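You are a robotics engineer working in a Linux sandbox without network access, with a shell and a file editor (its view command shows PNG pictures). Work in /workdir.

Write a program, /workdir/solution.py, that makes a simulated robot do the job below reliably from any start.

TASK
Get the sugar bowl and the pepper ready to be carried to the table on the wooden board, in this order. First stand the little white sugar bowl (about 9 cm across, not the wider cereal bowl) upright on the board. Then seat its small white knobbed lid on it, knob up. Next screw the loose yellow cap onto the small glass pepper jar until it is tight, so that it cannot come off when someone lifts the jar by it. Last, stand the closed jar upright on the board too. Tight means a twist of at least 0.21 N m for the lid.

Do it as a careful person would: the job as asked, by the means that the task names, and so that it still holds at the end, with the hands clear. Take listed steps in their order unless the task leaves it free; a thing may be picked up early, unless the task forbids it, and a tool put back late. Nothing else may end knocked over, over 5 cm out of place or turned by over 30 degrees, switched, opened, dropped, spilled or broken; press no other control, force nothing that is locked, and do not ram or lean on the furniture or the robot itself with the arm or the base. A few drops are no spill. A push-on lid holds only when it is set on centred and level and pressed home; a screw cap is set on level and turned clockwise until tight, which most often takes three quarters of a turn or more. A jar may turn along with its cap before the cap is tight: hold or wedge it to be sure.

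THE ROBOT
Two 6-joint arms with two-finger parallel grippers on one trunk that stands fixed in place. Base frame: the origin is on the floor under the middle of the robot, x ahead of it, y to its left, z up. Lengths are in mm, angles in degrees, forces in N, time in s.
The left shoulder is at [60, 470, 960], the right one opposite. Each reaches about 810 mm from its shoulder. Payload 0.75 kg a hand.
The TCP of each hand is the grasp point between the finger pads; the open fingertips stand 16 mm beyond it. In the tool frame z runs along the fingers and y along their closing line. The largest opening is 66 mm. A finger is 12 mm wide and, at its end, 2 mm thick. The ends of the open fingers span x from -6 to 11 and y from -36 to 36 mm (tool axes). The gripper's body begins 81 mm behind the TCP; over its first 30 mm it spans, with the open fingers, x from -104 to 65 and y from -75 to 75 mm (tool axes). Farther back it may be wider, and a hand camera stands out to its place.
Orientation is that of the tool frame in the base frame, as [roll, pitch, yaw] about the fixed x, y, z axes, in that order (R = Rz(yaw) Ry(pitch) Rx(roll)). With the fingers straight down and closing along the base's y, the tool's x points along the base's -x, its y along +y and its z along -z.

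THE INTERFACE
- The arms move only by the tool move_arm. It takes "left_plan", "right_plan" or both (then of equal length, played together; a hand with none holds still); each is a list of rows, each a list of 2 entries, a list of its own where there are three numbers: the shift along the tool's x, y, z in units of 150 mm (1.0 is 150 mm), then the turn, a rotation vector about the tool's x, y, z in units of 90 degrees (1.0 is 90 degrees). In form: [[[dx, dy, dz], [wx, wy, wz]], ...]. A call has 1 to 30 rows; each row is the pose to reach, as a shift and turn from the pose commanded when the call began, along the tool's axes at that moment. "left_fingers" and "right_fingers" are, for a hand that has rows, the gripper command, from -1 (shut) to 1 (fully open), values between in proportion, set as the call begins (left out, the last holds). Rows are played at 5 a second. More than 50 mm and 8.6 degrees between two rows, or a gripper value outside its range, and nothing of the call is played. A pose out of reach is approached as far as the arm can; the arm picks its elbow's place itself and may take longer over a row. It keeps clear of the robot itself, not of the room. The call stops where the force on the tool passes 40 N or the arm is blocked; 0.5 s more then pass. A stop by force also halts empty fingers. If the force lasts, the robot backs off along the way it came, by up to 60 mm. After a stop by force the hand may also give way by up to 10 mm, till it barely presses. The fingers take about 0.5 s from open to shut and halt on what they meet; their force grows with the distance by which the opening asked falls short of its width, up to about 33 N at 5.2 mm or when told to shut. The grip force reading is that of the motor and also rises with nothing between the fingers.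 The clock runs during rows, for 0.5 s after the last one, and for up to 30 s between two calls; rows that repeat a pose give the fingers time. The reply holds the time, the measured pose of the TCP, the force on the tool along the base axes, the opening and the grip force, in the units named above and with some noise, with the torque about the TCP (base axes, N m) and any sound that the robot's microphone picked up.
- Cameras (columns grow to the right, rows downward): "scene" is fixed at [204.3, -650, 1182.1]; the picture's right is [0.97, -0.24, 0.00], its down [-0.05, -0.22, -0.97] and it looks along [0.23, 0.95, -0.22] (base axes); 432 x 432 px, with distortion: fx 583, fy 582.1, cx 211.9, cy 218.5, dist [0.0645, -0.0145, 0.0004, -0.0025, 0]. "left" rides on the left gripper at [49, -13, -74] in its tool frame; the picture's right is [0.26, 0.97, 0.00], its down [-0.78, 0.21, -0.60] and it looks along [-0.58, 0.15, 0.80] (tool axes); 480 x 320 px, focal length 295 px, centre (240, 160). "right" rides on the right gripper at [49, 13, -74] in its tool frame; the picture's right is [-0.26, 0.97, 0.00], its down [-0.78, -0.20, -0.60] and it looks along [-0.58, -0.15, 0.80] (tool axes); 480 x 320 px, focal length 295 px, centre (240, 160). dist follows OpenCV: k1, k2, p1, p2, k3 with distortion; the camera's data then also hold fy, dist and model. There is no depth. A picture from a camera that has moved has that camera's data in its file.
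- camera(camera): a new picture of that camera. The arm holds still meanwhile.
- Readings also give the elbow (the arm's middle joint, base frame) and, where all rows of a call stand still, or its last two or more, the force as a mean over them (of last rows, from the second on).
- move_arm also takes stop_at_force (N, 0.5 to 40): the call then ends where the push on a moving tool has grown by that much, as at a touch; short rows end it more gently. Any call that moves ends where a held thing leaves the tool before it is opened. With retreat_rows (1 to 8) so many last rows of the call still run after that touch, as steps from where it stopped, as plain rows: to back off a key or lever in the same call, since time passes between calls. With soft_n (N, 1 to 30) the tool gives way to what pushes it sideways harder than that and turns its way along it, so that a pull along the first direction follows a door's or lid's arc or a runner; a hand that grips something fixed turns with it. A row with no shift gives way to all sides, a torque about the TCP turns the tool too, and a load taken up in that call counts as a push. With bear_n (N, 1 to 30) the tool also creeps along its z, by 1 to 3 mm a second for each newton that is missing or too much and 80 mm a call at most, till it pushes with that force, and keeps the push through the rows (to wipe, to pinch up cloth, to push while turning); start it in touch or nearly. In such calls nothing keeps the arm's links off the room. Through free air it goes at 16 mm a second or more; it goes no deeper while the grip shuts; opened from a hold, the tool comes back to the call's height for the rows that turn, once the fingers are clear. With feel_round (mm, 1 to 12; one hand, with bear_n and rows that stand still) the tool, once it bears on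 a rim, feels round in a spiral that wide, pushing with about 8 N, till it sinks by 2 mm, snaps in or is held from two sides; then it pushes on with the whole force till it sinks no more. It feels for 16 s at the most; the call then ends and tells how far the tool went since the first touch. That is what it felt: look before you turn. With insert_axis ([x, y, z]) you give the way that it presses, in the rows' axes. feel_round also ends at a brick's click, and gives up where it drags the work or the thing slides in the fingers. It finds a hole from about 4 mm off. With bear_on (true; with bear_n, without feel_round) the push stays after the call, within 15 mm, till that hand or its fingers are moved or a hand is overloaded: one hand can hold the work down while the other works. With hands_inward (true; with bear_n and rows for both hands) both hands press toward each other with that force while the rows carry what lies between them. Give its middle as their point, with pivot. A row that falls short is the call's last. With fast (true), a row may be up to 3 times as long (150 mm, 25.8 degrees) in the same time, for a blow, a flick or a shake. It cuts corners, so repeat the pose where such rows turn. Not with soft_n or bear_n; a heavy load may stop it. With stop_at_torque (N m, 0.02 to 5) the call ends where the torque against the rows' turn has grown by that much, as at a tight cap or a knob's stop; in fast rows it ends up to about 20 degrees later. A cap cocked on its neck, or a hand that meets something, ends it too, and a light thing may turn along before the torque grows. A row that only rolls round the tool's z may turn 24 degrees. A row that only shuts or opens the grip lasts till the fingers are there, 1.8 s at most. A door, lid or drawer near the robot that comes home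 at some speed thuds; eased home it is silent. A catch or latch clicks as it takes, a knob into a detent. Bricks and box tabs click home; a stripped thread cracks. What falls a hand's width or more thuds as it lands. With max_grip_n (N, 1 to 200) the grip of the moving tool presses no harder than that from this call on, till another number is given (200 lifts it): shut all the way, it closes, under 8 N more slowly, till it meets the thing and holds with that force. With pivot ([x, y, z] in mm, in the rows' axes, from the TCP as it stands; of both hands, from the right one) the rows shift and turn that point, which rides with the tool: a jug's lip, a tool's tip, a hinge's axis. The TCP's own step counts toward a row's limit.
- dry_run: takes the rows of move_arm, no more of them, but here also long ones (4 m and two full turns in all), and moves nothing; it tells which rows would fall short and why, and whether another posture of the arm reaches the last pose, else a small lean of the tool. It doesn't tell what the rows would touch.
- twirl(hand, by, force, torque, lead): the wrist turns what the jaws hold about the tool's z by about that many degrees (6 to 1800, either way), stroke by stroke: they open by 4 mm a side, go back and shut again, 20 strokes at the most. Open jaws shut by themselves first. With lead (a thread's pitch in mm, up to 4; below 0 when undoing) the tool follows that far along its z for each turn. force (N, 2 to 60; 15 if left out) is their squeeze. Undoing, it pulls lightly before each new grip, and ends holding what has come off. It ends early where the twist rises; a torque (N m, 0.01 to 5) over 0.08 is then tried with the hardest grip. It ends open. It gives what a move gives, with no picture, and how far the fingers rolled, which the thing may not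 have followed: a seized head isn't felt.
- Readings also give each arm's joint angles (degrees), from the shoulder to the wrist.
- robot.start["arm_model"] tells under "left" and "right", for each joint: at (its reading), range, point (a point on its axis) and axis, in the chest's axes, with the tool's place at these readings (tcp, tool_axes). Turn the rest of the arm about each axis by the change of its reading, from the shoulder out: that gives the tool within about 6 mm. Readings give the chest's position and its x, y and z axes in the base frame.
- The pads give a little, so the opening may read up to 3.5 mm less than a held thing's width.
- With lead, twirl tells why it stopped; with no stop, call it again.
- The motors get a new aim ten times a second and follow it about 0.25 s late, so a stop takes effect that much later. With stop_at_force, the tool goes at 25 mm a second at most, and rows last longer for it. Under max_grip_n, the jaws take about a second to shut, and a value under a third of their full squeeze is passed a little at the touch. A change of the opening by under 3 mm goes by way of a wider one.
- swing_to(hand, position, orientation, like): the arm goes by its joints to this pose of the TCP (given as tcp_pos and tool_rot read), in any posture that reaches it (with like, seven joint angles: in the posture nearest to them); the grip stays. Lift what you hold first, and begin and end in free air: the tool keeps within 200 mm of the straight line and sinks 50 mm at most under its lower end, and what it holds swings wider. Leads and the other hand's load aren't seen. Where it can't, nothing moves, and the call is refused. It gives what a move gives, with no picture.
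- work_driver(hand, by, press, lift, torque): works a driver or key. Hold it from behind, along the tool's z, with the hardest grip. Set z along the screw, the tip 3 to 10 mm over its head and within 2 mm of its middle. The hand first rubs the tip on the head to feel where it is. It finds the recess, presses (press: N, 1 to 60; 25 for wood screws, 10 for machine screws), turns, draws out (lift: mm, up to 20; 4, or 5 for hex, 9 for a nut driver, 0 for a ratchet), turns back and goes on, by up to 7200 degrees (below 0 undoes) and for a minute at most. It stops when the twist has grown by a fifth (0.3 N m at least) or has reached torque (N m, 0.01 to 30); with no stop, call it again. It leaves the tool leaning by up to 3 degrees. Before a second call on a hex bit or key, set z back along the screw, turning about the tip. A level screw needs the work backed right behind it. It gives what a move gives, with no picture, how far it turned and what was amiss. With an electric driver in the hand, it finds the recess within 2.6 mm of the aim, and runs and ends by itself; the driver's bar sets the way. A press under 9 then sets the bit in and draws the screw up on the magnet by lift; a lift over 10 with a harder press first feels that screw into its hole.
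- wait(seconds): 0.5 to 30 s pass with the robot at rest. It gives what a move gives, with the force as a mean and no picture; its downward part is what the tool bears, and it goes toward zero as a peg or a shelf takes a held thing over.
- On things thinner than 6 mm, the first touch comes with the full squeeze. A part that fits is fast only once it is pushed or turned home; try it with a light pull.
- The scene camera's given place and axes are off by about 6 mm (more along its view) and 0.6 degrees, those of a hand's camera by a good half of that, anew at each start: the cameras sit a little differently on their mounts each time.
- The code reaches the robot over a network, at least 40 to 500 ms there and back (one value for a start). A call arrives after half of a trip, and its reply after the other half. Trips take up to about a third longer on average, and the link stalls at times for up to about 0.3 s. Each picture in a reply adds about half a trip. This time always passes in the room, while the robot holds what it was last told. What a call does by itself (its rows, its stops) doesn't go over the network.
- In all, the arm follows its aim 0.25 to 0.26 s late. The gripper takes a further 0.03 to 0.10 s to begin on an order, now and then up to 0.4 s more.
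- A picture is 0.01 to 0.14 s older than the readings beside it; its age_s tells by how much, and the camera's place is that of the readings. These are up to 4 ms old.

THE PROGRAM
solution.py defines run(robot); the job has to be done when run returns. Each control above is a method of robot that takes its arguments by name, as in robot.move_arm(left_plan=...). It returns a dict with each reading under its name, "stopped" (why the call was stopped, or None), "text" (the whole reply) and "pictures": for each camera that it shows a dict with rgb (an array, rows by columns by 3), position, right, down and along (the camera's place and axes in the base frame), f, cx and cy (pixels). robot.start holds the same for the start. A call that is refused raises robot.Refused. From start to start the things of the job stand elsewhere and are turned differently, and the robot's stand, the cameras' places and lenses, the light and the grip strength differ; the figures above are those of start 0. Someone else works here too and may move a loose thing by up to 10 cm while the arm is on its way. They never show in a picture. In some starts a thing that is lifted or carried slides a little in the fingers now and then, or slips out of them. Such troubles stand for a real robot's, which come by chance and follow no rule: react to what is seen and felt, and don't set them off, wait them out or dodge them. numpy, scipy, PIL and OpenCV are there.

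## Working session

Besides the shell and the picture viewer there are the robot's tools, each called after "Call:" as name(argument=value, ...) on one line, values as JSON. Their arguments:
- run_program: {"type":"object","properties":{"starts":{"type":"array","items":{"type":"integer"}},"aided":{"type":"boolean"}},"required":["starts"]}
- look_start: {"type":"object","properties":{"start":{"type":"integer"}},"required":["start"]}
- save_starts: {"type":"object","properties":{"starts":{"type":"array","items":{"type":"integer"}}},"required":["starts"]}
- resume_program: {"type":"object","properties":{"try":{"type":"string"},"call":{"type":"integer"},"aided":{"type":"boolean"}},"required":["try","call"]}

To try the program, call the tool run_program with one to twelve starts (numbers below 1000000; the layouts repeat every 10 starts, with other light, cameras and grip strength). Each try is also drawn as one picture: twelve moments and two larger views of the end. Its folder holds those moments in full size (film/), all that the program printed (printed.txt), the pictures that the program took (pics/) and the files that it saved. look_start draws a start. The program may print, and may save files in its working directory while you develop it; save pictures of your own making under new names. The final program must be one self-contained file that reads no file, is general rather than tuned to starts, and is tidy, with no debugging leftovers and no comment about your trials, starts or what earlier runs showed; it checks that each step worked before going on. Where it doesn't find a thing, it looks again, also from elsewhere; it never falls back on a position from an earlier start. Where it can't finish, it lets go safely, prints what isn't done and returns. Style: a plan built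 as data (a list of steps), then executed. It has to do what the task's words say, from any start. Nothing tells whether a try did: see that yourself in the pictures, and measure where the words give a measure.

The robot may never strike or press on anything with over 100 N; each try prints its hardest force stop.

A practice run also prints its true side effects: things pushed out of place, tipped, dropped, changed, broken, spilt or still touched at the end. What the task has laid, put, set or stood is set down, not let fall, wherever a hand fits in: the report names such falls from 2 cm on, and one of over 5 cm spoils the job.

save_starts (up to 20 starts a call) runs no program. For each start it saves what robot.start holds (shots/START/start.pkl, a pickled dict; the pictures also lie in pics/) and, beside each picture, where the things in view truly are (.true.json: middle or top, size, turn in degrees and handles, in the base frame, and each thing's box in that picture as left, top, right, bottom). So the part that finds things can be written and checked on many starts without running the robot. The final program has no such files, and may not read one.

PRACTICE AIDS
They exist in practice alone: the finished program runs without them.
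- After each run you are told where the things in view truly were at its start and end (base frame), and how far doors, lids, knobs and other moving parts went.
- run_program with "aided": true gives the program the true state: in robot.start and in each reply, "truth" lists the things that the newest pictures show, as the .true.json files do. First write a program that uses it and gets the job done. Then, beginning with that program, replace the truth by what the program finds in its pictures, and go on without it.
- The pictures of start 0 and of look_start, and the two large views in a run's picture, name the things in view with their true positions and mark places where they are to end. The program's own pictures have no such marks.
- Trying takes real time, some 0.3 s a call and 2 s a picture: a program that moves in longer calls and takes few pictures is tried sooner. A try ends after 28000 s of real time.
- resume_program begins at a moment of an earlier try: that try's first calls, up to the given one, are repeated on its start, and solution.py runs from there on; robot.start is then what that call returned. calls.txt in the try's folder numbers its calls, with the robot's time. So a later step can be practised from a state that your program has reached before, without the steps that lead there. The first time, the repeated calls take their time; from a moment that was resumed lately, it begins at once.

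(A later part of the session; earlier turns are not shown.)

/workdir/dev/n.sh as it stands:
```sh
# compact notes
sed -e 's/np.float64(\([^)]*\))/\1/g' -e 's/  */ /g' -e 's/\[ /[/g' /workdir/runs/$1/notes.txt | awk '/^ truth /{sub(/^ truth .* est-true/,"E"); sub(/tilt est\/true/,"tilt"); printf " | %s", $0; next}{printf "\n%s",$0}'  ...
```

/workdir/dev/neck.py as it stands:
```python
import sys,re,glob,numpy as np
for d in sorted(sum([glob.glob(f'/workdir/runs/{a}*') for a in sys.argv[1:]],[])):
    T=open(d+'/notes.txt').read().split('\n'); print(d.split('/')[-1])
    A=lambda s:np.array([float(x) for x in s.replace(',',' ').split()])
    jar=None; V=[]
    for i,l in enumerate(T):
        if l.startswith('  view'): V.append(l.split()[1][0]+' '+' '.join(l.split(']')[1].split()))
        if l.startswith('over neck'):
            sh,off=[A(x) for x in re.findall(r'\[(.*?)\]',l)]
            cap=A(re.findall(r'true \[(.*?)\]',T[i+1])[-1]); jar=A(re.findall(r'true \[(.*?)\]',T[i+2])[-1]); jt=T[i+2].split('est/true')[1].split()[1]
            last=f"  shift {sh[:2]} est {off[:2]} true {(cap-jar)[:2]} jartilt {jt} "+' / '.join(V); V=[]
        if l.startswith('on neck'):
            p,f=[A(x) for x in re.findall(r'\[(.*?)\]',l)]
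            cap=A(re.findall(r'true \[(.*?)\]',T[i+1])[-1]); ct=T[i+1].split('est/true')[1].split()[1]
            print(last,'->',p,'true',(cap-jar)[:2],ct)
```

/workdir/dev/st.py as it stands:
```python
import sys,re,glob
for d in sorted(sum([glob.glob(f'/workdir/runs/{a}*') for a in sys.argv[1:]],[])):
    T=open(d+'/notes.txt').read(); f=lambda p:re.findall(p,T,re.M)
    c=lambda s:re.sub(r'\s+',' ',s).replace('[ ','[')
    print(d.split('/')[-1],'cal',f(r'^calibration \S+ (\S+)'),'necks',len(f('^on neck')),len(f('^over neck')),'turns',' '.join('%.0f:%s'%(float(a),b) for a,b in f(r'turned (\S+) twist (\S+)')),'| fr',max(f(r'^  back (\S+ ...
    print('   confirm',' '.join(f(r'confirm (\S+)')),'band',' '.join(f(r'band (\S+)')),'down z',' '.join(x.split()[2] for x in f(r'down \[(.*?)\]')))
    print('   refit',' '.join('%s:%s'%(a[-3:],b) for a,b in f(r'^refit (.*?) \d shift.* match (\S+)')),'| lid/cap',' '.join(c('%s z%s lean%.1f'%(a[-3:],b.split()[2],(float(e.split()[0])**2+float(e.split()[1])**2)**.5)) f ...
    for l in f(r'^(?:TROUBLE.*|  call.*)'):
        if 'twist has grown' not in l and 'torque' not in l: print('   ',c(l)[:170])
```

Call:
run_program(starts=[47,48,49,51,52,53], aided=true)

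```text
start 47: the program ran to its end; ended at 515 s after 240 calls; force stops 0; side effects: none; picture: runs/022_start47/film.png
truly, at the start (base frame, mm): sugar bowl middle [482.0, 58.0, 882.0], turned 5.0 degrees; chopping board top [435.0, 300.0, 872.0], turned 90.0 degrees; sugar bowl lid middle [351.0, 49.0, 868.0], turned 14.0 degrees; spice jar middle [462.0, -73.0, 900.0], turned 21.0 degrees; wooden board middle [435.0, 300.0, 861.0], turned 90.0 degrees; lid middle [430.0, -140.0, 859.0], turned 90.0 degrees; kitchen scale tare button middle [624.0, 305.0, 869.0], slid to -0.0 (shut 0.0, open 2.0); spoon middle [600.0, -80.0, 859.0], turned 94.0 degrees; cereal bowl middle [640.0, 140.0, 884.0], turned -90.0 degrees; top bench drawer middle [511.0, 179.0, 706.0], slid to 0.0 (shut 0.0, open 400.0); kitchen scale middle [710.0, 360.0, 859.0], turned -90.0 degrees
truly, at the end (base frame, mm): sugar bowl middle [461.0, 358.0, 904.0], turned 39.0 degrees; chopping board top [435.0, 300.0, 872.0], turned 90.0 degrees; sugar bowl lid middle [462.0, 358.0, 948.0], turned 57.0 degrees; spice jar middle [426.0, 208.0, 922.0], turned 38.0 degrees; lid middle [426.0, 208.0, 967.0], turned 173.0 degrees; wooden board middle [435.0, 300.0, 861.0], turned 90.0 degrees; tongs middle [595.0, -514.0, 865.0], turned 90.0 degrees; kitchen scale tare button middle [624.0, 305.0, 869.0], slid to -0.0 (shut 0.0, open 2.0); rice jar middle [650.0, 535.0, 934.0], turned -90.0 degrees
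truly, parts that move: kitchen scale tare button slides from 0 (shut) to 2 (open) mm: -0 at the start, -0 to -0 on the way, -0 at the end; top bench drawer slides from 0 (shut) to 400 (open) mm: 0 at the start, 0 to 0 on the way, 0 at the end; rice cooker heat dial turns from 210 (shut) to 0 (open) degrees: 210 at the start, 210 to 210 on the way, 210 at the end
Done.

start 48: the program ran to its end; ended at 517 s after 237 calls; force stops 0; side effects: none; picture: runs/022_start48/film.png
truly, at the start (base frame, mm): sugar bowl middle [453.0, -2.0, 882.0], turned -26.0 degrees; chopping board top [416.0, 369.0, 872.0], turned -87.0 degrees; sugar bowl lid middle [331.0, -11.0, 868.0], turned 1.0 degrees; spice jar middle [463.0, -118.0, 900.0], turned 137.0 degrees; lid middle [430.0, -190.0, 859.0], turned 90.0 degrees; wooden board middle [416.0, 369.0, 861.0], turned -87.0 degrees; kitchen scale tare button middle [624.0, 255.0, 869.0], slid to -0.0 (shut 0.0, open 2.0); cereal bowl middle [640.0, 90.0, 884.0], turned -90.0 degrees; spoon middle [600.0, -130.0, 859.0], turned 94.0 degrees; top bench drawer middle [511.0, 129.0, 706.0], slid to 0.0 (shut 0.0, open 400.0)
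truly, at the end (base frame, mm): sugar bowl middle [444.0, 419.0, 904.0], turned 24.0 degrees; chopping board top [416.0, 369.0, 872.0], turned -87.0 degrees; sugar bowl lid middle [445.0, 420.0, 948.0], turned 53.0 degrees; spice jar middle [396.0, 268.0, 922.0], turned 163.0 degrees; lid middle [396.0, 268.0, 967.0], turned -148.0 degrees; wooden board middle [416.0, 369.0, 861.0], turned -87.0 degrees; rice jar middle [650.0, 485.0, 934.0], turned -90.0 degrees; tongs middle [595.0, -564.0, 865.0], turned 90.0 degrees; kitchen scale tare button middle [624.0, 255.0, 869.0], slid to -0.0 (shut 0.0, open 2.0); mug middle [650.0, -350.0, 897.0], turned 150.0 degrees
truly, parts that move: kitchen scale tare button slides from 0 (shut) to 2 (open) mm: -0 at the start, -0 to -0 on the way, -0 at the end; top bench drawer slides from 0 (shut) to 400 (open) mm: 0 at the start, 0 to 0 on the way, 0 at the end; rice cooker heat dial turns from 210 (shut) to 0 (open) degrees: 210 at the start, 210 to 210 on the way, 210 at the end
Done.

start 49: the program ran to its end; ended at 893 s after 478 calls; force stops 2, the hardest at 40 N; side effects: none; picture: runs/022_start49/film.png
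truly, at the start (base frame, mm): sugar bowl middle [477.0, -110.0, 882.0], turned 88.0 degrees; chopping board top [435.0, 250.0, 872.0], turned 90.0 degrees; sugar bowl lid middle [362.0, -38.0, 868.0], turned 173.0 degrees; spice jar middle [367.0, -178.0, 900.0], turned -32.0 degrees; lid middle [430.0, -190.0, 859.0], turned 90.0 degrees; wooden board middle [435.0, 250.0, 861.0], turned 90.0 degrees; spoon middle [600.0, -130.0, 859.0], turned 94.0 degrees; mug middle [650.0, -350.0, 897.0], turned 150.0 degrees; rice cooker heat dial middle [713.0, -130.0, 902.0], turned to 210.0 degrees (shut 210.0, open 0.0); cereal bowl middle [640.0, 90.0, 884.0], turned -90.0 degrees
truly, at the end (base frame, mm): sugar bowl middle [460.0, 301.0, 904.0], turned 127.0 degrees; chopping board top [435.0, 250.0, 872.0], turned 90.0 degrees; sugar bowl lid middle [461.0, 301.0, 948.0], turned -152.0 degrees; spice jar middle [426.0, 151.0, 922.0], turned 4.0 degrees; lid middle [426.0, 151.0, 967.0], turned -145.0 degrees; wooden board middle [435.0, 250.0, 861.0], turned 90.0 degrees; lid middle [650.0, 485.0, 1014.0], turned -90.0 degrees; rice jar middle [650.0, 485.0, 934.0], turned -90.0 degrees; tongs middle [595.0, -564.0, 865.0], turned 90.0 degrees; mug middle [650.0, -350.0, 897.0], turned 150.0 degrees; kitchen scale tare button middle [624.0, 255.0, 869.0], slid to -0.0 (shut 0.0, open 2.0)
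truly, parts that move: rice cooker heat dial turns from 210 (shut) to 0 (open) degrees: 210 at the start, 210 to 210 on the way, 210 at the end; kitchen scale tare button slides from 0 (shut) to 2 (open) mm: -0 at the start, -0 to -0 on the way, -0 at the end; top bench drawer slides from 0 (shut) to 400 (open) mm: 0 at the start, 0 to 0 on the way, 0 at the end
Trouble: the sugar bowl isn't where it was
Trouble: the right hand was stopped in row 5 (right hand): the force on the too
Trouble: the right hand was stopped in row 2 (right hand): the force on the tool passed its limit at 40 N (the readings are from after the stop); the commanded pose is now the measured one
Done.

start 51: the program ran to its end; ended at 597 s after 300 calls; force stops 0; side effects: none; picture: runs/022_start51/film.png
truly, at the start (base frame, mm): sugar bowl middle [500.0, -50.0, 882.0], turned 90.0 degrees; chopping board top [435.0, 200.0, 872.0], turned 90.0 degrees; sugar bowl lid middle [348.0, -55.0, 868.0], turned -118.0 degrees; spice jar middle [435.0, -162.0, 900.0], turned -63.0 degrees; lid middle [430.0, -240.0, 859.0], turned 90.0 degrees; wooden board middle [435.0, 200.0, 861.0], turned 90.0 degrees; spoon middle [600.0, -180.0, 859.0], turned 94.0 degrees; cereal bowl middle [640.0, 40.0, 884.0], turned -90.0 degrees; kitchen scale tare button middle [624.0, 205.0, 869.0], slid to -0.0 (shut 0.0, open 2.0); top bench drawer middle [511.0, 79.0, 706.0], slid to 0.0 (shut 0.0, open 400.0); rice cooker heat dial middle [713.0, -180.0, 902.0], turned to 210.0 degrees (shut 210.0, open 0.0)
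truly, at the end (base frame, mm): sugar bowl middle [465.0, 255.0, 904.0], turned 120.0 degrees; chopping board top [435.0, 200.0, 872.0], turned 90.0 degrees; sugar bowl lid middle [465.0, 255.0, 948.0], turned -85.0 degrees; spice jar middle [420.0, 106.0, 922.0], turned -35.0 degrees; wooden board middle [435.0, 200.0, 861.0], turned 90.0 degrees; lid middle [420.0, 106.0, 967.0], turned -68.0 degrees; lid middle [650.0, 435.0, 1014.0], turned -90.0 degrees; rice jar middle [650.0, 435.0, 934.0], turned -90.0 degrees; mug middle [650.0, -400.0, 897.0], turned 150.0 degrees
truly, parts that move: kitchen scale tare button slides from 0 (shut) to 2 (open) mm: -0 at the start, -0 to -0 on the way, -0 at the end; top bench drawer slides from 0 (shut) to 400 (open) mm: 0 at the start, 0 to 0 on the way, 0 at the end; rice cooker heat dial turns from 210 (shut) to 0 (open) degrees: 210 at the start, 210 to 210 on the way, 210 at the end; middle bench drawer slides from 0 (shut) to 400 (open) mm: 0 at the start, 0 to 0 on the way, 0 at the end
Trouble: the sugar bowl isn't where it was
Done.

start 52: the program ran to its end; ended at 1372 s after 678 calls; force stops 0; side effects: none; picture: runs/022_start52/film.png
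truly, at the start (base frame, mm): sugar bowl middle [448.0, -17.0, 882.0], turned -91.0 degrees; chopping board top [435.0, 250.0, 872.0], turned 90.0 degrees; sugar bowl lid middle [344.0, -11.0, 868.0], turned 178.0 degrees; spice jar middle [386.0, -121.0, 900.0], turned 119.0 degrees; lid middle [430.0, -190.0, 859.0], turned 90.0 degrees; wooden board middle [435.0, 250.0, 861.0], turned 90.0 degrees; spoon middle [600.0, -130.0, 859.0], turned 94.0 degrees; kitchen scale tare button middle [624.0, 255.0, 869.0], slid to -0.0 (shut 0.0, open 2.0); cereal bowl middle [640.0, 90.0, 884.0], turned -90.0 degrees; top bench drawer middle [511.0, 129.0, 706.0], slid to 0.0 (shut 0.0, open 400.0)
truly, at the end (base frame, mm): sugar bowl middle [393.0, 303.0, 904.0], turned -38.0 degrees; chopping board top [435.0, 250.0, 872.0], turned 90.0 degrees; sugar bowl lid middle [394.0, 303.0, 948.0], turned -162.0 degrees; spice jar middle [424.0, 153.0, 922.0], turned 165.0 degrees; lid middle [424.0, 153.0, 966.0], turned -146.0 degrees; wooden board middle [435.0, 250.0, 861.0], turned 90.0 degrees; lid middle [650.0, 485.0, 1014.0], turned -90.0 degrees; rice jar middle [650.0, 485.0, 934.0], turned -90.0 degrees; tongs middle [595.0, -564.0, 865.0], turned 90.0 degrees; kitchen scale tare button middle [624.0, 255.0, 869.0], slid to -0.0 (shut 0.0, open 2.0); mug middle [650.0, -350.0, 897.0], turned 150.0 degrees
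truly, parts that move: kitchen scale tare button slides from 0 (shut) to 2 (open) mm: -0 at the start, -0 to -0 on the way, -0 at the end; top bench drawer slides from 0 (shut) to 400 (open) mm: 0 at the start, 0 to 0 on the way, 0 at the end; rice cooker heat dial turns from 210 (shut) to 0 (open) degrees: 210 at the start, 210 to 210 on the way, 210 at the end
Trouble: the left hand was stopped in row 18 (left hand): the held thing left t
Trouble: the sugar bowl's lid isn't where it was
Trouble: the sugar bowl's lid isn't where it should be
Trouble: the cap doesn't go onto the neck
Done.

start 53: the program ran to its end; ended at 467 s after 252 calls; force stops 0; side effects: none; picture: runs/022_start53/film.png
truly, at the start (base frame, mm): sugar bowl middle [487.0, -2.0, 882.0], turned -165.0 degrees; chopping board top [408.0, 363.0, 872.0], turned 94.0 degrees; sugar bowl lid middle [339.0, 65.0, 868.0], turned -52.0 degrees; spice jar middle [488.0, -139.0, 900.0], turned 88.0 degrees; lid middle [430.0, -190.0, 859.0], turned 90.0 degrees; wooden board middle [408.0, 363.0, 861.0], turned 94.0 degrees; kitchen scale tare button middle [624.0, 255.0, 869.0], slid to -0.0 (shut 0.0, open 2.0); cereal bowl middle [640.0, 90.0, 884.0], turned -90.0 degrees; spoon middle [600.0, -130.0, 859.0], turned 94.0 degrees; top bench drawer middle [511.0, 129.0, 706.0], slid to 0.0 (shut 0.0, open 400.0)
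truly, at the end (base frame, mm): sugar bowl middle [443.0, 424.0, 904.0], turned -124.0 degrees; chopping board top [408.0, 363.0, 872.0], turned 94.0 degrees; sugar bowl lid middle [443.0, 424.0, 948.0], turned -3.0 degrees; spice jar middle [395.0, 271.0, 922.0], turned 105.0 degrees; lid middle [395.0, 271.0, 967.0], turned -155.0 degrees; wooden board middle [408.0, 363.0, 861.0], turned 94.0 degrees; lid middle [650.0, 485.0, 1014.0], turned -90.0 degrees; rice jar middle [650.0, 485.0, 934.0], turned -90.0 degrees; tongs middle [595.0, -564.0, 865.0], turned 90.0 degrees; mug middle [650.0, -350.0, 897.0], turned 150.0 degrees; kitchen scale tare button middle [624.0, 255.0, 869.0], slid to -0.0 (shut 0.0, open 2.0)
truly, parts that move: kitchen scale tare button slides from 0 (shut) to 2 (open) mm: -0 at the start, -0 to -0 on the way, -0 at the end; top bench drawer slides from 0 (shut) to 400 (open) mm: 0 at the start, 0 to 0 on the way, 0 at the end; rice cooker heat dial turns from 210 (shut) to 0 (open) degrees: 210 at the start, 210 to 210 on the way, 210 at the end; middle bench drawer slides from 0 (shut) to 400 (open) mm: 0 at the start, 0 to 0 on the way, 0 at the end
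Done.
```

```bash
cd /workdir; python3 dev/st.py 022; python3 dev/neck.py 022 | cut -c1-170
```

```text
022_start47 cal ['0.18'] necks 1 1 turns 119:0.11 119:0.1 41:0.47 | fr 0.04 real ['1678']
   confirm 0.61 0.68 0.75 0.86 0.82 0.74 band 0.84 0.92 0.83 0.97 0.86 0.94 0.86 0.99 down z 0.7 4.6 1. 1.3
   refit owl:0.56 lid:0.67 jar:0.43 jar:0.37 cap:0.81 jar:0.52 cap:0.77 lid:0.72 | lid/cap lid z1.9 lean1.5 cap z-1.3 lean0.8 cap z-1.3 lean0.6 lid z-0. lean1.7
022_start48 cal ['0.35'] necks 1 1 turns 120:0.07 120:0.06 42:0.46 | fr 0.07 real ['1679']
   confirm 0.71 0.72 0.9 0.88 0.91 0.85 band 1.0 0.94 1.0 0.92 1.0 1.0 1.0 0.96 down z 0.3 0.8 1.5 4.
   refit owl:0.55 lid:0.65 jar:0.34 jar:0.36 cap:0.74 jar:0.5 cap:0.67 lid:0.66 | lid/cap lid z1.9 lean1.8 cap z-3.1 lean2.4 cap z-0.8 lean0.4 lid z0.3 lean1.8
022_start49 cal ['0.21'] necks 9 9 turns 119:0.1 120:0.08 25:0.28 | fr 0.04 real ['2674']
   confirm 0.16 0.53 0.62 0.47 0.5 0.66 0.72 0.89 0.83 0.72 0.79 band 0.74 0.94 0.76 0.94 0.76 0.97 0.71 0.97 down z -2.4 0.9 2.1 0.2 0.9
   refit owl:0.61 owl:0.56 lid:0.75 jar:0.41 jar:0.59 cap:0.8 jar:0.55 cap:0.73 lid:0.68 | lid/cap lid z1.6 lean0.9 cap z-0.9 lean1.2 cap z-1.7 lean0.6 lid z-0.3 lean0.7
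    TROUBLE the sugar bowl isn't where it was
     call 104 move_arm ['stopped in row 5 (right hand): the force on the tool passed its limit at 40 N (the readings are from after the stop); the commanded pose is now the m
    TROUBLE the right hand was stopped in row 5 (right hand): the force on the tool passed its limit at 40 N (the readings are from after the stop); the commanded pose is now
     call 115 move_arm ['stopped in row 2 (right hand): the force on the tool passed its limit at 40 N (the readings are from after the stop); the commanded pose is now the m
022_start51 cal ['0.15'] necks 3 3 turns 120:0.09 120:0.08 24:0.39 | fr 0.03 real ['1855']
   confirm 0.23 0.68 0.62 0.93 0.8 0.86 0.88 band 0.73 0.99 0.75 0.99 0.91 1.0 0.86 0.98 down z 1.1 1.1 -0.1 0.5
   refit owl:0.56 lid:0.81 jar:0.34 jar:0.59 cap:0.85 jar:0.55 cap:0.78 lid:0.79 | lid/cap lid z0.8 lean0.9 cap z-1.2 lean0.2 cap z-1.8 lean0.4 lid z-0.5 lean0.6
    TROUBLE the sugar bowl isn't where it was
022_start52 cal ['0.27'] necks 14 14 turns 120:0.1 120:0.1 33:0.49 | fr 0.06 real ['3656']
   confirm 0.7 0.65 0.51 0.63 0.34 0.82 0.78 0.67 0.59 0.98 0.93 0.9 0.78 0.82 0.75 band 0.82 0.88 0.77 0.94 0.82 0.9 0.77 0.97 0.88 0.98 0.84 0.98 down z 1.5 -1.1 1.7 2.6 -0. 0.6
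   refit owl:0.52 lid:0.21 owl:0.58 lid:0.72 jar:0.37 jar:0.3 jar:0.52 cap:0.74 jar:0.6 cap:0.8 lid:0.69 | lid/cap lid z-0.4 lean9.3 lid z2.3 lean1.0 cap z-0.9 lean0.5 cap z-0.8 lean0.8 lid z0.6 lean1.2
     call 50 move_arm ['stopped in row 18 (left hand): the held thing left the tool; the commanded pose is now the measured one']
    TROUBLE the left hand was stopped in row 18 (left hand): the held thing left the tool; the commanded pose is now the measured one
    TROUBLE the sugar bowl's lid isn't where it was
    TROUBLE the sugar bowl's lid isn't where it should be
    TROUBLE the cap doesn't go onto the neck
022_start53 cal ['0.15'] necks 1 1 turns 120:0.08 120:0.1 45:0.41 | fr 0.02 real ['1458']
   confirm 0.73 0.75 0.88 0.89 0.86 0.85 band 0.99 0.95 0.99 0.97 0.99 0.97 0.98 1.0 down z -0.1 0.2 -0.4 0.5
   refit owl:0.56 lid:0.74 jar:0.38 jar:0.49 cap:0.82 jar:0.42 cap:0.87 lid:0.78 | lid/cap lid z0.5 lean1.3 cap z-1.2 lean2.1 cap z-2.2 lean0.8 lid z0.3 lean1.3
022_start47
  shift [0. 0.] est [ 1.1 -1. ] true [1. 1.] jartilt 0  -> [ 1.3 -0.8 87.6] true [2. 1.] 1
022_start48
  shift [0. 0.] est [-0.1 -0.8] true [-1.  0.] jartilt 0  -> [-0.1 -1.7 86.2] true [-1. -1.] 2
022_start49
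  shift [0. 0.] est [ 0.4 -1.2] true [1. 0.] jartilt 0  -> [ 1.4 -0.5 98.3] true [2. 1.] 1
  shift [1.8 0. ] est [ 2.2 -1.6] true [3. 0.] jartilt 0  -> [ 2.6 -1.4 98.3] true [3. 0.] 1
  shift [-1.8  0. ] est [-1.3 -1.4] true [-1.  0.] jartilt 0  -> [-1.6 -0.7 98.5] true [-1.  1.] 2
  shift [0.9 1.6] est [1.2 1.2] true [5. 3.] jartilt 1  -> [ 0.9  0.5 98.1] true [4. 3.] 1
  shift [-0.9 -1.6] est [-0.7 -2.4] true [3. 0.] jartilt 0  -> [-0.6 -2.5 98.2] true [3. 0.] 1
  shift [-0.9  1.6] est [-0.4  1.1] true [3. 3.] jartilt 0  -> [ 0.1  0.9 98.5] true [3. 3.] 1
  shift [ 0.9 -1.6] est [ 1.6 -2.2] true [4. 0.] jartilt 0  -> [-0.7 -3.7 98.1] true [ 2. -1.] 1
  shift [3.4 0. ] est [ 3.8 -1.6] true [6. 1.] jartilt 0  -> [ 3.4 -2.1 98. ] true [6. 0.] 1
  shift [-3.4  0. ] est [-2.2 -1.7] true [0. 0.] jartilt 0  -> [-2.1 -1.1 87.5] true [0. 1.] 2
022_start51
  shift [0. 0.] est [ 0.6 -1.6] true [1. 0.] jartilt 0  -> [ 0.4 -1.6 98. ] true [ 1. -1.] 2
  shift [1.8 0. ] est [ 1.9 -1.1] true [3. 0.] jartilt 0  -> [ 2.3 -0.4 98.9] true [3. 1.] 2
  shift [-1.8  0. ] est [-1.9 -1.3] true [ 0. -1.] jartilt 0  -> [-1.2 -1.3 87.8] true [1. 0.] 2
022_start52
  shift [0. 0.] est [ 0.4 -0.9] true [0. 1.] jartilt 0  -> [ 2.2  0.8 99.1] true [2. 2.] 1
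  shift [1.8 0. ] est [ 2.1 -0.8] true [2. 1.] jartilt 0  -> [ 2.4 -0.5 98.8] true [2. 1.] 1
  shift [-1.8  0. ] est [-1.8 -1.3] true [-2.  1.] jartilt 0  -> [-0.8 -0.8 99.2] true [-1.  1.] 1
  shift [0.9 1.6] est [1.1 0. ] true [1. 2.] jartilt 0  -> [ 1.9  1.2 98.9] true [2. 3.] 1
  shift [-0.9 -1.6] est [-0.5 -1.8] true [-1.  0.] jartilt 0  -> [-0.7 -2.7 99.3] true [-1. -1.] 1
  shift [-0.9  1.6] est [-0.4 -0.3] true [-1.  2.] jartilt 0  -> [-1.2  0.7 98.8] true [-1.  3.] 1
  shift [ 0.9 -1.6] est [ 1.1 -2.7] true [ 1. -1.] jartilt 0  -> [ 1.  -2.5 99. ] true [1. 0.] 1
  shift [3.4 0. ] est [ 4.  -0.6] true [6. 2.] jartilt 0  -> [ 3.6 -0.2 98.9] true [6. 3.] 0
  shift [-3.4  0. ] est [-3.1 -0.5] true [-1.  2.] jartilt 0  -> [-3.  -0.7 99. ] true [-1.  2.] 0
  shift [1.7 2.9] est [2.  2.1] true [3. 5.] jartilt 0  -> [ 2.8  3.  99.4] true [4. 6.] 0
  shift [-1.7 -2.9] est [-1.  -3.8] true [ 0. -1.] jartilt 0  -> [-0.6 -4.1 99.2] true [ 0. -1.] 0
  shift [-1.7  2.9] est [-1.8  1.4] true [-1.  3.] jartilt 0  -> [-1.2  2.1 99.3] true [0. 4.] 0
  shift [ 1.7 -2.9] est [ 2.5 -3.7] true [ 3. -2.] jartilt 0  -> [ 2.2 -3.  99.1] true [ 3. -1.] 0
  shift [0. 0.] est [-0. -1.] true [0. 0.] jartilt 0  -> [-0.7 -1.8 88.1] true [0. 0.] 1
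022_start53
  shift [0. 0.] est [-0.8 -1.1] true [-1.  1.] jartilt 0  -> [-0.8 -1.8 88.4] true [0. 1.] 3
```

```bash
cd /workdir; sh dev/n.sh 022_start49 220 | grep -v '^ find\|^found' | sed -n '/transfer left pepper/,$p' | head -70
```

```text
transfer left pepper jar [363.5 -182.2 849.6] -> [365. -135. 849.6] [85, 0, 0] 0
 band 0.74
 band 0.94
take pepper jar [85, 0, 0] shift [0. 0. 0.] match 0.5 | E [-0.4 -0.1 0. ] tilt 0.0 0 true [367.0, -178.0, 900.0] yaw -32.0
 band 0.76
 band 0.94
take pepper jar [85, 0, 0] shift [0. 0. 0.] match 0.5 | E [-0.4 -0.1 0. ] tilt 0.0 0 true [367.0, -178.0, 900.0] yaw -32.0
 at grasp [0.1 1.5 -1.4]
 width 41.1 moved by grip [0.5 0.5 -1.5]
 track [-0. -0. -0.] 0.99
 in hand pepper jar shift [0. -0. 0.] axis [0.1 -0.1 57.3] match 0.99 width 41.1 | E [-1. -0.3 -0.6] tilt 0.8 1 true [367.0, -178.0, 908.0] yaw -32.0
 carry cost [84, 77, 61, 35, 21, 14, 39, 45, 52, 59, 65] 16
 track [-0. 0. -0.] 0.98
 in hand pepper jar shift [0. -0. 0.] axis [0.1 -0.1 57.3] match 0.98 width 41.1 | E [-0.5 -0.5 0.4] tilt 0.5 1 true [367.0, -131.0, 914.0] yaw -31.0
 over [-0.1 -0.5 6.5] [6.4 -15.5 -7.7]
 down [1.2 0.3 0.2] [-4.2 11.8 7.1]
regrip 41.0 [0.7 -1.3 -0.1] [-7.4 13.4 8.4] | E [-0.2 -0.5 -0.1] tilt 0.5 0 true [370.0, -131.0, 900.0] yaw -30.0
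refit pepper jar 3 shift [1.4 -0.4 0. ] axis [0. 0. 57.3] match 0.41 | E [0.7 0.9 0. ] tilt 0.0 0 true [370.0, -132.0, 900.0] yaw -30.0
snapshot 285
 confirm 0.72
take yellow cap [0, 90, 0] shift [-0.8 -0.1 -0.8] match 0.72 | E [-1.1 -0.6 -0.8] tilt 0.0 0 true [430.0, -190.0, 859.0] yaw 90.0
 confirm 0.79
take yellow cap [0, 90, 0] shift [-0.6 -0.3 -0.4] match 0.79 | E [-0.9 -0.9 -0.4] tilt 0.0 0 true [430.0, -190.0, 859.0] yaw 90.0
 at grasp [0.4 0. 1.4]
 width 37.7 moved by grip [0.6 -0. 0.7]
 in hand yellow cap shift [0.2 0.4 0.1] axis [0.7 0.1 57.3] match 0.57 width 38.3 | E [-1.2 -0.8 -0.8] tilt 0.0 0 true [430.0, -190.0, 870.0] yaw 90.0
 carry cost [150, 137, 130, 123, 117, 110, 117, 123, 130, 137, 143] 20
snapshot 299
 in hand yellow cap shift [0.1 -0.2 1.9] axis [0.4 -0.3 57.3] match 0.41 width 38.3 | E [-1.2 -1. -1.5] tilt 0.2 0 true [372.0, -130.0, 972.0] yaw 71.0
over neck [0. 0. 0.] [0.4 -1.2 104.6] | E [-1. -0.3 -1.4] tilt 0.1 0 true [372.0, -132.0, 965.0] yaw 71.0 | E [-0.3 0.9 0. ] tilt 0.0 0 true [371.0, -132.0, 900.0] yaw -30.0
on neck [1.4 -0.5 98.3] [-6.6 -8.3 9.1] | E [-0.8 -0.5 -1.7] tilt 0.5 1 true [373.0, -131.0, 959.0] yaw 71.0
 in hand yellow cap shift [0. 0. 1.7] axis [1.6 -0.6 57.3] match 0.35 width 38.3 | E [-0.2 -0.5 -0.9] tilt 0.4 1 true [374.0, -130.0, 969.0] yaw 71.0
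over neck [1.8 0. 0. ] [2.2 -1.6 104.6] | E [-1.1 -0.7 -1.4] tilt 0.2 0 true [374.0, -132.0, 965.0] yaw 70.0 | E [-0.3 0.9 0. ] tilt 0.0 0 true [371.0, -132.0, 900.0] yaw -30.0
on neck [2.6 -1.4 98.3] [-6. -7.7 11.9] | E [-0.7 -0.4 -1.7] tilt 0.5 1 true [374.0, -132.0, 959.0] yaw 70.0
 in hand yellow cap shift [0.1 0.1 1.4] axis [2.2 -1. 57.3] match 0.28 width 38.3 | E [-0.9 -0.2 -1. ] tilt 1.1 1 true [374.0, -132.0, 967.0] yaw 70.0
over neck [-1.8 0. 0. ] [-1.3 -1.4 104.2] | E [-0.7 -0.5 -0.8] tilt 0.1 0 true [370.0, -132.0, 964.0] yaw 71.0 | E [-0.3 0.9 0. ] tilt 0.0 0 true [371.0, -132.0, 900.0] yaw -30.0
on neck [-1.6 -0.7 98.5] [-5.5 -5.7 14.1] | E [-0.9 -0.7 5.5] tilt 0.5 2 true [370.0, -131.0, 952.0] yaw 71.0
 in hand yellow cap shift [0.1 -0.1 1.9] axis [0.4 -0.6 57.3] match 0.31 width 38.3 | E [-1.2 -0.3 -0.7] tilt 0.6 1 true [370.0, -131.0, 970.0] yaw 71.0
over neck [0.9 1.6 0. ] [1.2 1.2 104. ] | E [-1.1 0.1 -1. ] tilt 0.3 1 true [373.0, -130.0, 964.0] yaw 71.0 | E [2.7 1.9 0. ] tilt 0.0 1 true [368.0, -133.0, 900.0] yaw -31.0
on neck [0.9 0.5 98.1] [-12.5 -12.1 10.1] | E [-0.4 -0.5 -1.9] tilt 0.7 1 true [372.0, -130.0, 959.0] yaw 70.0
 in hand yellow cap shift [0.1 0.1 1.7] axis [2.4 -0.4 57.2] match 0.28 width 38.3 | E [-0.3 -0.9 -1.6] tilt 1.1 1 true [372.0, -130.0, 967.0] yaw 70.0
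over neck [-0.9 -1.6 0. ] [-0.7 -2.4 103.4] | E [-1. -0.5 -1.6] tilt 0.1 0 true [371.0, -133.0, 964.0] yaw 71.0 | E [2.7 1.9 0. ] tilt 0.0 0 true [368.0, -133.0, 900.0] yaw -31.0
on neck [-0.6 -2.5 98.2] [-8.1 -9.2 11.3] | E [-0.9 -0.5 -1.8] tilt 0.7 1 true [371.0, -133.0, 959.0] yaw 71.0
 in hand yellow cap shift [0.1 0.1 1.8] axis [2.2 -1.4 57.2] match 0.34 width 38.3 | E [-0.6 -0. -1. ] tilt 1.3 1 true [370.0, -134.0, 966.0] yaw 70.0
over neck [-0.9 1.6 0. ] [-0.4 1.1 104.6] | E [-0.7 -0. -1.4] tilt 0.2 1 true [371.0, -130.0, 965.0] yaw 71.0 | E [2.7 1.9 0. ] tilt 0.0 0 true [368.0, -133.0, 900.0] yaw -31.0
on neck [0.1 0.9 98.5] [-9.8 -10.3 8.9] | E [-0.2 -0.1 -1.5] tilt 0.7 1 true [371.0, -130.0, 959.0] yaw 71.0
 in hand yellow cap shift [0.2 0. 1.7] axis [1.6 -0.3 57.3] match 0.42 width 38.3 | E [-0.9 0.2 -1.3] tilt 1.0 1 true [372.0, -130.0, 968.0] yaw 71.0
over neck [0.9 -1.6 0. ] [1.6 -2.2 104.3] | E [-0.8 -0.3 -1.7] tilt 0.1 0 true [373.0, -133.0, 965.0] yaw 81.0 | E [1.7 1.9 0. ] tilt 0.0 0 true [369.0, -133.0, 900.0] yaw -31.0
on neck [-0.7 -3.7 98.1] [-9.8 -10.9 9.7] | E [-0.9 -0.6 -1.9] tilt 1.2 1 true [371.0, -134.0, 959.0] yaw 81.0
 in hand yellow cap shift [0.5 0.1 1.4] axis [0.4 0.2 57.3] match 0.29 width 37.3 | E [-0.3 -0.8 -0.8] tilt 1.8 2 true [370.0, -134.0, 966.0] yaw 81.0
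over neck [3.4 0. 0. ] [3.8 -1.6 103.4] | E [-0.5 -0.6 -1.6] tilt 0.2 0 true [375.0, -132.0, 964.0] yaw 81.0 | E [1.7 1.9 0. ] tilt 0.0 0 true [369.0, -133.0, 900.0] yaw -31.0
on neck [3.4 -2.1 98. ] [-3. -2.5 16.1] | E [-0.8 -0.1 -2. ] tilt 1.0 1 true [375.0, -133.0, 959.0] yaw 81.0
 in hand yellow cap shift [0.3 0. 1.8] axis [1.1 -1.6 57.3] match 0.28 width 37.3 | E [-1.2 -0.4 -1.1] tilt 1.3 1 true [375.0, -133.0, 966.0] yaw 81.0
over neck [-3.4 0. 0. ] [-2.2 -1.7 102.8] | E [-0.6 -0.8 -1.2] tilt 0.3 0 true [369.0, -132.0, 963.0] yaw 83.0 | E [1.7 0.9 0. ] tilt 0.0 0 true [369.0, -132.0, 900.0] yaw -31.0
on neck [-2.1 -1.1 87.5] [-6.1 -8.2 -1.3] | E [-0.3 -1. -1.5] tilt 1.8 2 true [369.0, -131.0, 948.0] yaw 83.0
grip 37.4 | E [0.7 -0.1 -3.5] tilt 0.0 1 true [370.0, -131.0, 948.0] yaw 83.0
 turned 119.3 twist 0.1 41.0 | E [-0.3 0.9 -1.5] tilt 0.0 1 true [371.0, -132.0, 946.0] yaw -37.0 | E [0.7 -0.1 0. ] tilt 0.0 1 true [370.0, -131.0, 900.0] yaw -31.0
 back 0.04
grip 37.8 | E [-0.3 0.9 -1.5] tilt 0.0 1 true [371.0, -132.0, 946.0] yaw -37.0
 turned 119.78 twist 0.08 41.0 | E [0.7 -0.1 -0.5] tilt 0.0 0 true [370.0, -131.0, 945.0] yaw -157.0 | E [0.7 0.9 0. ] tilt 0.0 0 true [370.0, -132.0, 900.0] yaw -31.0
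 back 0.01
grip 37.8 | E [0.7 -0.1 -0.5] tilt 0.0 0 true [370.0, -131.0, 945.0] yaw -157.0
 call 416 move_arm ['stopped in row 5 (right hand): the torque grew by the amount asked; the commanded pose is now the measured one']
 turned 25.22 twist 0.28 stop 41.0 | E [0.7 -0.1 -0.5] tilt 0.0 0 true [370.0, -131.0, 945.0] yaw 178.0 | E [0.7 -0.1 0. ] tilt 0.0 0 true [370.0, -131.0, 900.0] yaw -32.0
 back 0.01
refit closed pepper jar 3 shift [-2. 0.8 0. ] axis [0. 0. 57.3] match 0.59 | E [-1.4 0.7 1.8] tilt 0.0 0 true [370.0, -131.0, 900.0] yaw -32.0
refit yellow cap 3 shift [0.6 -0.8 -0.9] axis [0.1 1.2 57.3] match 0.8 | E [-0.8 0.1 -1.4] tilt 1.2 0 true [370.0, -131.0, 945.0] yaw 178.0
snapshot 435
transfer left closed pepper jar [365.6 -134.3 849.6] -> [425. 150. 871.6] [85, 0, 0] 15
 band 0.76
```

```bash
cd /workdir; sh dev/n.sh 022_start49 220 | grep -v '^ find' | sed -n '1,/transfer left pepper/p' | head -90
```

```text
calibration 849.65 0.21
front 295.0 board [433.8 245.1] 89099
gauge [-3.1 -4.1 -0.4] level 849.65
found cereal bowl [640.7 84.3 849.6] 0.53 | E [3.8 -1.6 0. ] tilt 0.0 0 true [640.0, 90.0, 884.0] yaw -90.0
found sugar bowl [474.5 -115.2 849.6] 0.66 | E [0.5 -1.2 0.5] tilt 0.0 0 true [477.0, -110.0, 882.0] yaw 88.0
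found sugar bowl's lid [359.7 -41.6 849.6] 0.86 | E [0.8 0.5 0. ] tilt 0.0 0 true [362.0, -38.0, 868.0] yaw 173.0
found pepper jar [363.4 -181.9 849.6] 0.45 | E [-0.5 0.2 0. ] tilt 0.0 0 true [367.0, -178.0, 900.0] yaw -32.0
found yellow cap [426.3 -194.3 849.6] 0.63 | E [-0.6 -0.2 0. ] tilt 0.0 0 true [430.0, -190.0, 859.0] yaw 90.0
snapshot 33
transfer left sugar bowl [474.5 -115.2 849.6] -> [470. 315. 871.6] [52, 0, -36.3] 0
 confirm 0.16
TROUBLE the sugar bowl isn't where it was
front 297.0 board [434.5 244.1] 88785
found cereal bowl [640.3 84.4 849.6] 0.52 | E [3.4 -1.6 0. ] tilt 0.0 0 true [640.0, 90.0, 884.0] yaw -90.0
found sugar bowl [499.7 -168.2 849.6] 0.7 | E [-0.3 -1.2 0.5] tilt 0.0 0 true [503.0, -163.0, 882.0] yaw 88.0
found sugar bowl's lid [359.7 -41.5 849.6] 0.88 | E [0.7 0.6 0. ] tilt 0.0 0 true [362.0, -38.0, 868.0] yaw 173.0
found pepper jar [363.4 -181.7 849.6] 0.49 | E [-0.6 0.3 0. ] tilt 0.0 0 true [367.0, -178.0, 900.0] yaw -32.0
found yellow cap [426.1 -194.2 849.6] 0.67 | E [-0.8 -0.2 0. ] tilt 0.0 0 true [430.0, -190.0, 859.0] yaw 90.0
snapshot 72
transfer right sugar bowl [499.7 -168.2 849.6] -> [470. -15. 849.6] [25, 0, -36.3] 0
 confirm 0.53
take sugar bowl [25, 0, -36.3] shift [2.1 0.8 -1.5] match 0.53 | E [1.8 -0.3 -1. ] tilt 0.0 0 true [503.0, -163.0, 882.0] yaw 88.0
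 confirm 0.62
take sugar bowl [25, 0, -36.3] shift [0.9 0.6 -0.7] match 0.62 | E [0.7 -0.6 -0.2] tilt 0.0 0 true [503.0, -163.0, 882.0] yaw 88.0
 at grasp [0.1 1. 0.6]
 width 5.3 moved by grip [0.2 -0. 1. ]
 in hand sugar bowl shift [-2. 6.2 1.6] axis [4.4 -3.2 57. ] match 0.54 width 5.3 | E [2. -0.6 -4. ] tilt 5.4 8 true [504.0, -161.0, 899.0] yaw 85.0
 carry cost [151, 124, 78, 58, 29, 22, 29, 54, 79, 105, 115] 27
 in hand sugar bowl shift [-0.9 3.9 -1.8] axis [-2.4 -3.5 57.1] match 0.2 width 3.1 | E [0.1 0.4 13.9] tilt 0.9 2 true [470.0, -14.0, 883.0] yaw 108.0
 over [3.5 0.6 11.3] [14.6 10.2 33. ]
 call 104 move_arm ['stopped in row 5 (right hand): the force on the tool passed its limit at 40 N (the readings are from after the stop); the commanded pose is now the measured one']
TROUBLE the right hand was stopped in row 5 (right hand): the force on the tool passed its limit at 40 N (the readings are from after the stop); the commanded pose is now the measured one
 carry cost [115, 107, 81, 55, 29, 22, 29, 54, 78, 124, 151] 27
 call 115 move_arm ['stopped in row 2 (right hand): the force on the tool passed its limit at 40 N (the readings are from after the stop); the commanded pose is now the measured one']
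front 295.0 board [429.1 236.7] 84208
found cereal bowl [640.4 84.6 849.6] 0.53 | E [3.4 -1.3 0. ] tilt 0.0 0 true [640.0, 90.0, 884.0] yaw -90.0
found sugar bowl [498.5 -165.3 849.6] 0.57 | E [-0.4 -1.3 0.5] tilt 0.0 0 true [502.0, -160.0, 882.0] yaw 94.0
found sugar bowl's lid [359.8 -42. 849.6] 0.88 | E [0.8 0. 0. ] tilt 0.0 0 true [362.0, -38.0, 868.0] yaw 173.0
found pepper jar [363.5 -182.2 849.6] 0.5 | E [-0.4 -0.1 0. ] tilt 0.0 0 true [367.0, -178.0, 900.0] yaw -32.0
found yellow cap [426.6 -194.6 849.6] 0.68 | E [-0.3 -0.6 0. ] tilt 0.0 0 true [430.0, -190.0, 859.0] yaw 90.0
snapshot 152
transfer right sugar bowl [498.5 -165.3 849.6] -> [470. -15. 849.6] [25, 0, -36.3] 0
 confirm 0.47
take sugar bowl [25, 0, -36.3] shift [2.2 0.9 -1.7] match 0.47 | E [1.7 -0.3 -1.2] tilt 0.0 0 true [502.0, -160.0, 882.0] yaw 94.0
 confirm 0.5
take sugar bowl [25, 0, -36.3] shift [-0.7 0.1 0.1] match 0.5 | E [-1.1 -1.2 0.6] tilt 0.0 0 true [502.0, -160.0, 882.0] yaw 94.0
 at grasp [0.1 0.2 0.3]
 width 4.3 moved by grip [0.4 1.9 -1.1]
 in hand sugar bowl shift [-2.1 5.5 1. ] axis [5.2 -3.7 56.9] match 0.54 width 4.3 | E [1.2 -0.9 -4.3] tilt 6.3 8 true [500.0, -156.0, 895.0] yaw 93.0
 carry cost [148, 121, 78, 61, 29, 22, 29, 53, 78, 105, 115] 26
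 in hand sugar bowl shift [-2.5 -0.7 -0.9] axis [1.4 1.1 57.3] match 0.48 width 4.3 | E [1.2 -0.7 -5.3] tilt 1.8 3 true [470.0, -12.0, 909.0] yaw 107.0
 over [0.4 1. 5.1] [4.5 2.5 4.3]
 down [0.2 1.8 -2.4] [5.3 5.2 6.2]
refit sugar bowl 3 shift [0.5 2.2 0. ] axis [0. 0. 57.3] match 0.61 | E [0.8 -1. 0.5] tilt 0.0 0 true [473.0, -6.0, 882.0] yaw 107.0
transfer left sugar bowl [470.7 -11. 849.6] -> [455. 300. 871.6] [25, 0, -36.3] 0
 confirm 0.66
take sugar bowl [25, 0, -36.3] shift [-2. 1.4 2.6] match 0.66 | E [-1.3 0.4 3.1] tilt 0.0 0 true [473.0, -6.0, 882.0] yaw 107.0
 confirm 0.72
take sugar bowl [25, 0, -36.3] shift [-1.9 1.4 2.1] match 0.72 | E [-1.2 0.4 2.6] tilt 0.0 0 true [473.0, -6.0, 882.0] yaw 107.0
 at grasp [-0.3 -1.5 0.2]
 width 5.7 moved by grip [0.2 -2. -0.7]
 in hand sugar bowl shift [3.4 1.9 1.1] axis [-3.1 -4.1 57.1] match 0.51 width 5.7 | E [-0.5 0. -0.6] tilt 5.1 7 true [474.0, -6.0, 893.0] yaw 106.0
 carry cost [77, 71, 64, 57, 51, 44, 51, 57, 121, 155, 182] 42
 in hand sugar bowl shift [2. -0.4 0.6] axis [-2.7 0.6 57.2] match 0.62 width 5.5 | E [1.7 0.2 1. ] tilt 2.8 4 true [458.0, 304.0, 928.0] yaw 130.0
 over [-0.2 0. 6.6] [-10.8 5.3 -4. ]
 down [1.5 -2.2 0.9] [-0.6 -0.3 10.1]
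refit sugar bowl 3 shift [1.8 0.8 0. ] axis [0. 0. 57.3] match 0.56 | E [3.3 0.7 0.5] tilt 0.0 0 true [458.0, 302.0, 904.0] yaw 130.0
snapshot 214
transfer left sugar bowl's lid [359.8 -42. 849.6] -> [458.3 298.6 929.6] [20, 0, 0] 0
 confirm 0.89
take sugar bowl's lid [20, 0, 0] shift [-1.2 1.6 0.9] match 0.89 | E [-0.3 1.6 0.9] tilt 0.0 0 true [362.0, -38.0, 868.0] yaw 173.0
 confirm 0.83
take sugar bowl's lid [20, 0, 0] shift [-1.1 1.8 1.3] match 0.83 | E [-0.3 1.8 1.3] tilt 0.0 0 true [362.0, -38.0, 868.0] yaw 173.0
 at grasp [-0.4 0.4 0.4]
 width 18.6 moved by grip [-0.2 0.1 1.6]
 in hand sugar bowl's lid shift [-0. -0.1 -1. ] axis [-0.5 0.6 57.3] match 0.62 width 18.6 | E [0.4 1.8 1.1] tilt 0.8 0 true [362.0, -39.0, 878.0] yaw 173.0
 carry cost [172, 147, 124, 110, 104, 97, 104, 110, 117, 124, 130] 47
 in hand sugar bowl's lid shift [0.1 0.1 0.4] axis [-0.5 1. 57.3] match 0.57 width 18.6 | E [2.7 0.2 1.2] tilt 1.1 1 true [459.0, 303.0, 964.0] yaw -151.0
 over [0.3 -0.3 5.5] [10.9 -5.9 -0.3]
 down [2. -0.8 2.1] [-1.8 -1.3 8.9]
refit sugar bowl's lid 3 shift [1.2 -0.8 1.6] axis [0.7 -0.5 57.3] match 0.75 | E [3.7 -0.1 1.6] tilt 0.9 0 true [461.0, 301.0, 948.0] yaw -152.0
snapshot 251
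transfer left pepper jar [363.5 -182.2 849.6] -> [365. -135. 849.6] [85, 0, 0] 0
```

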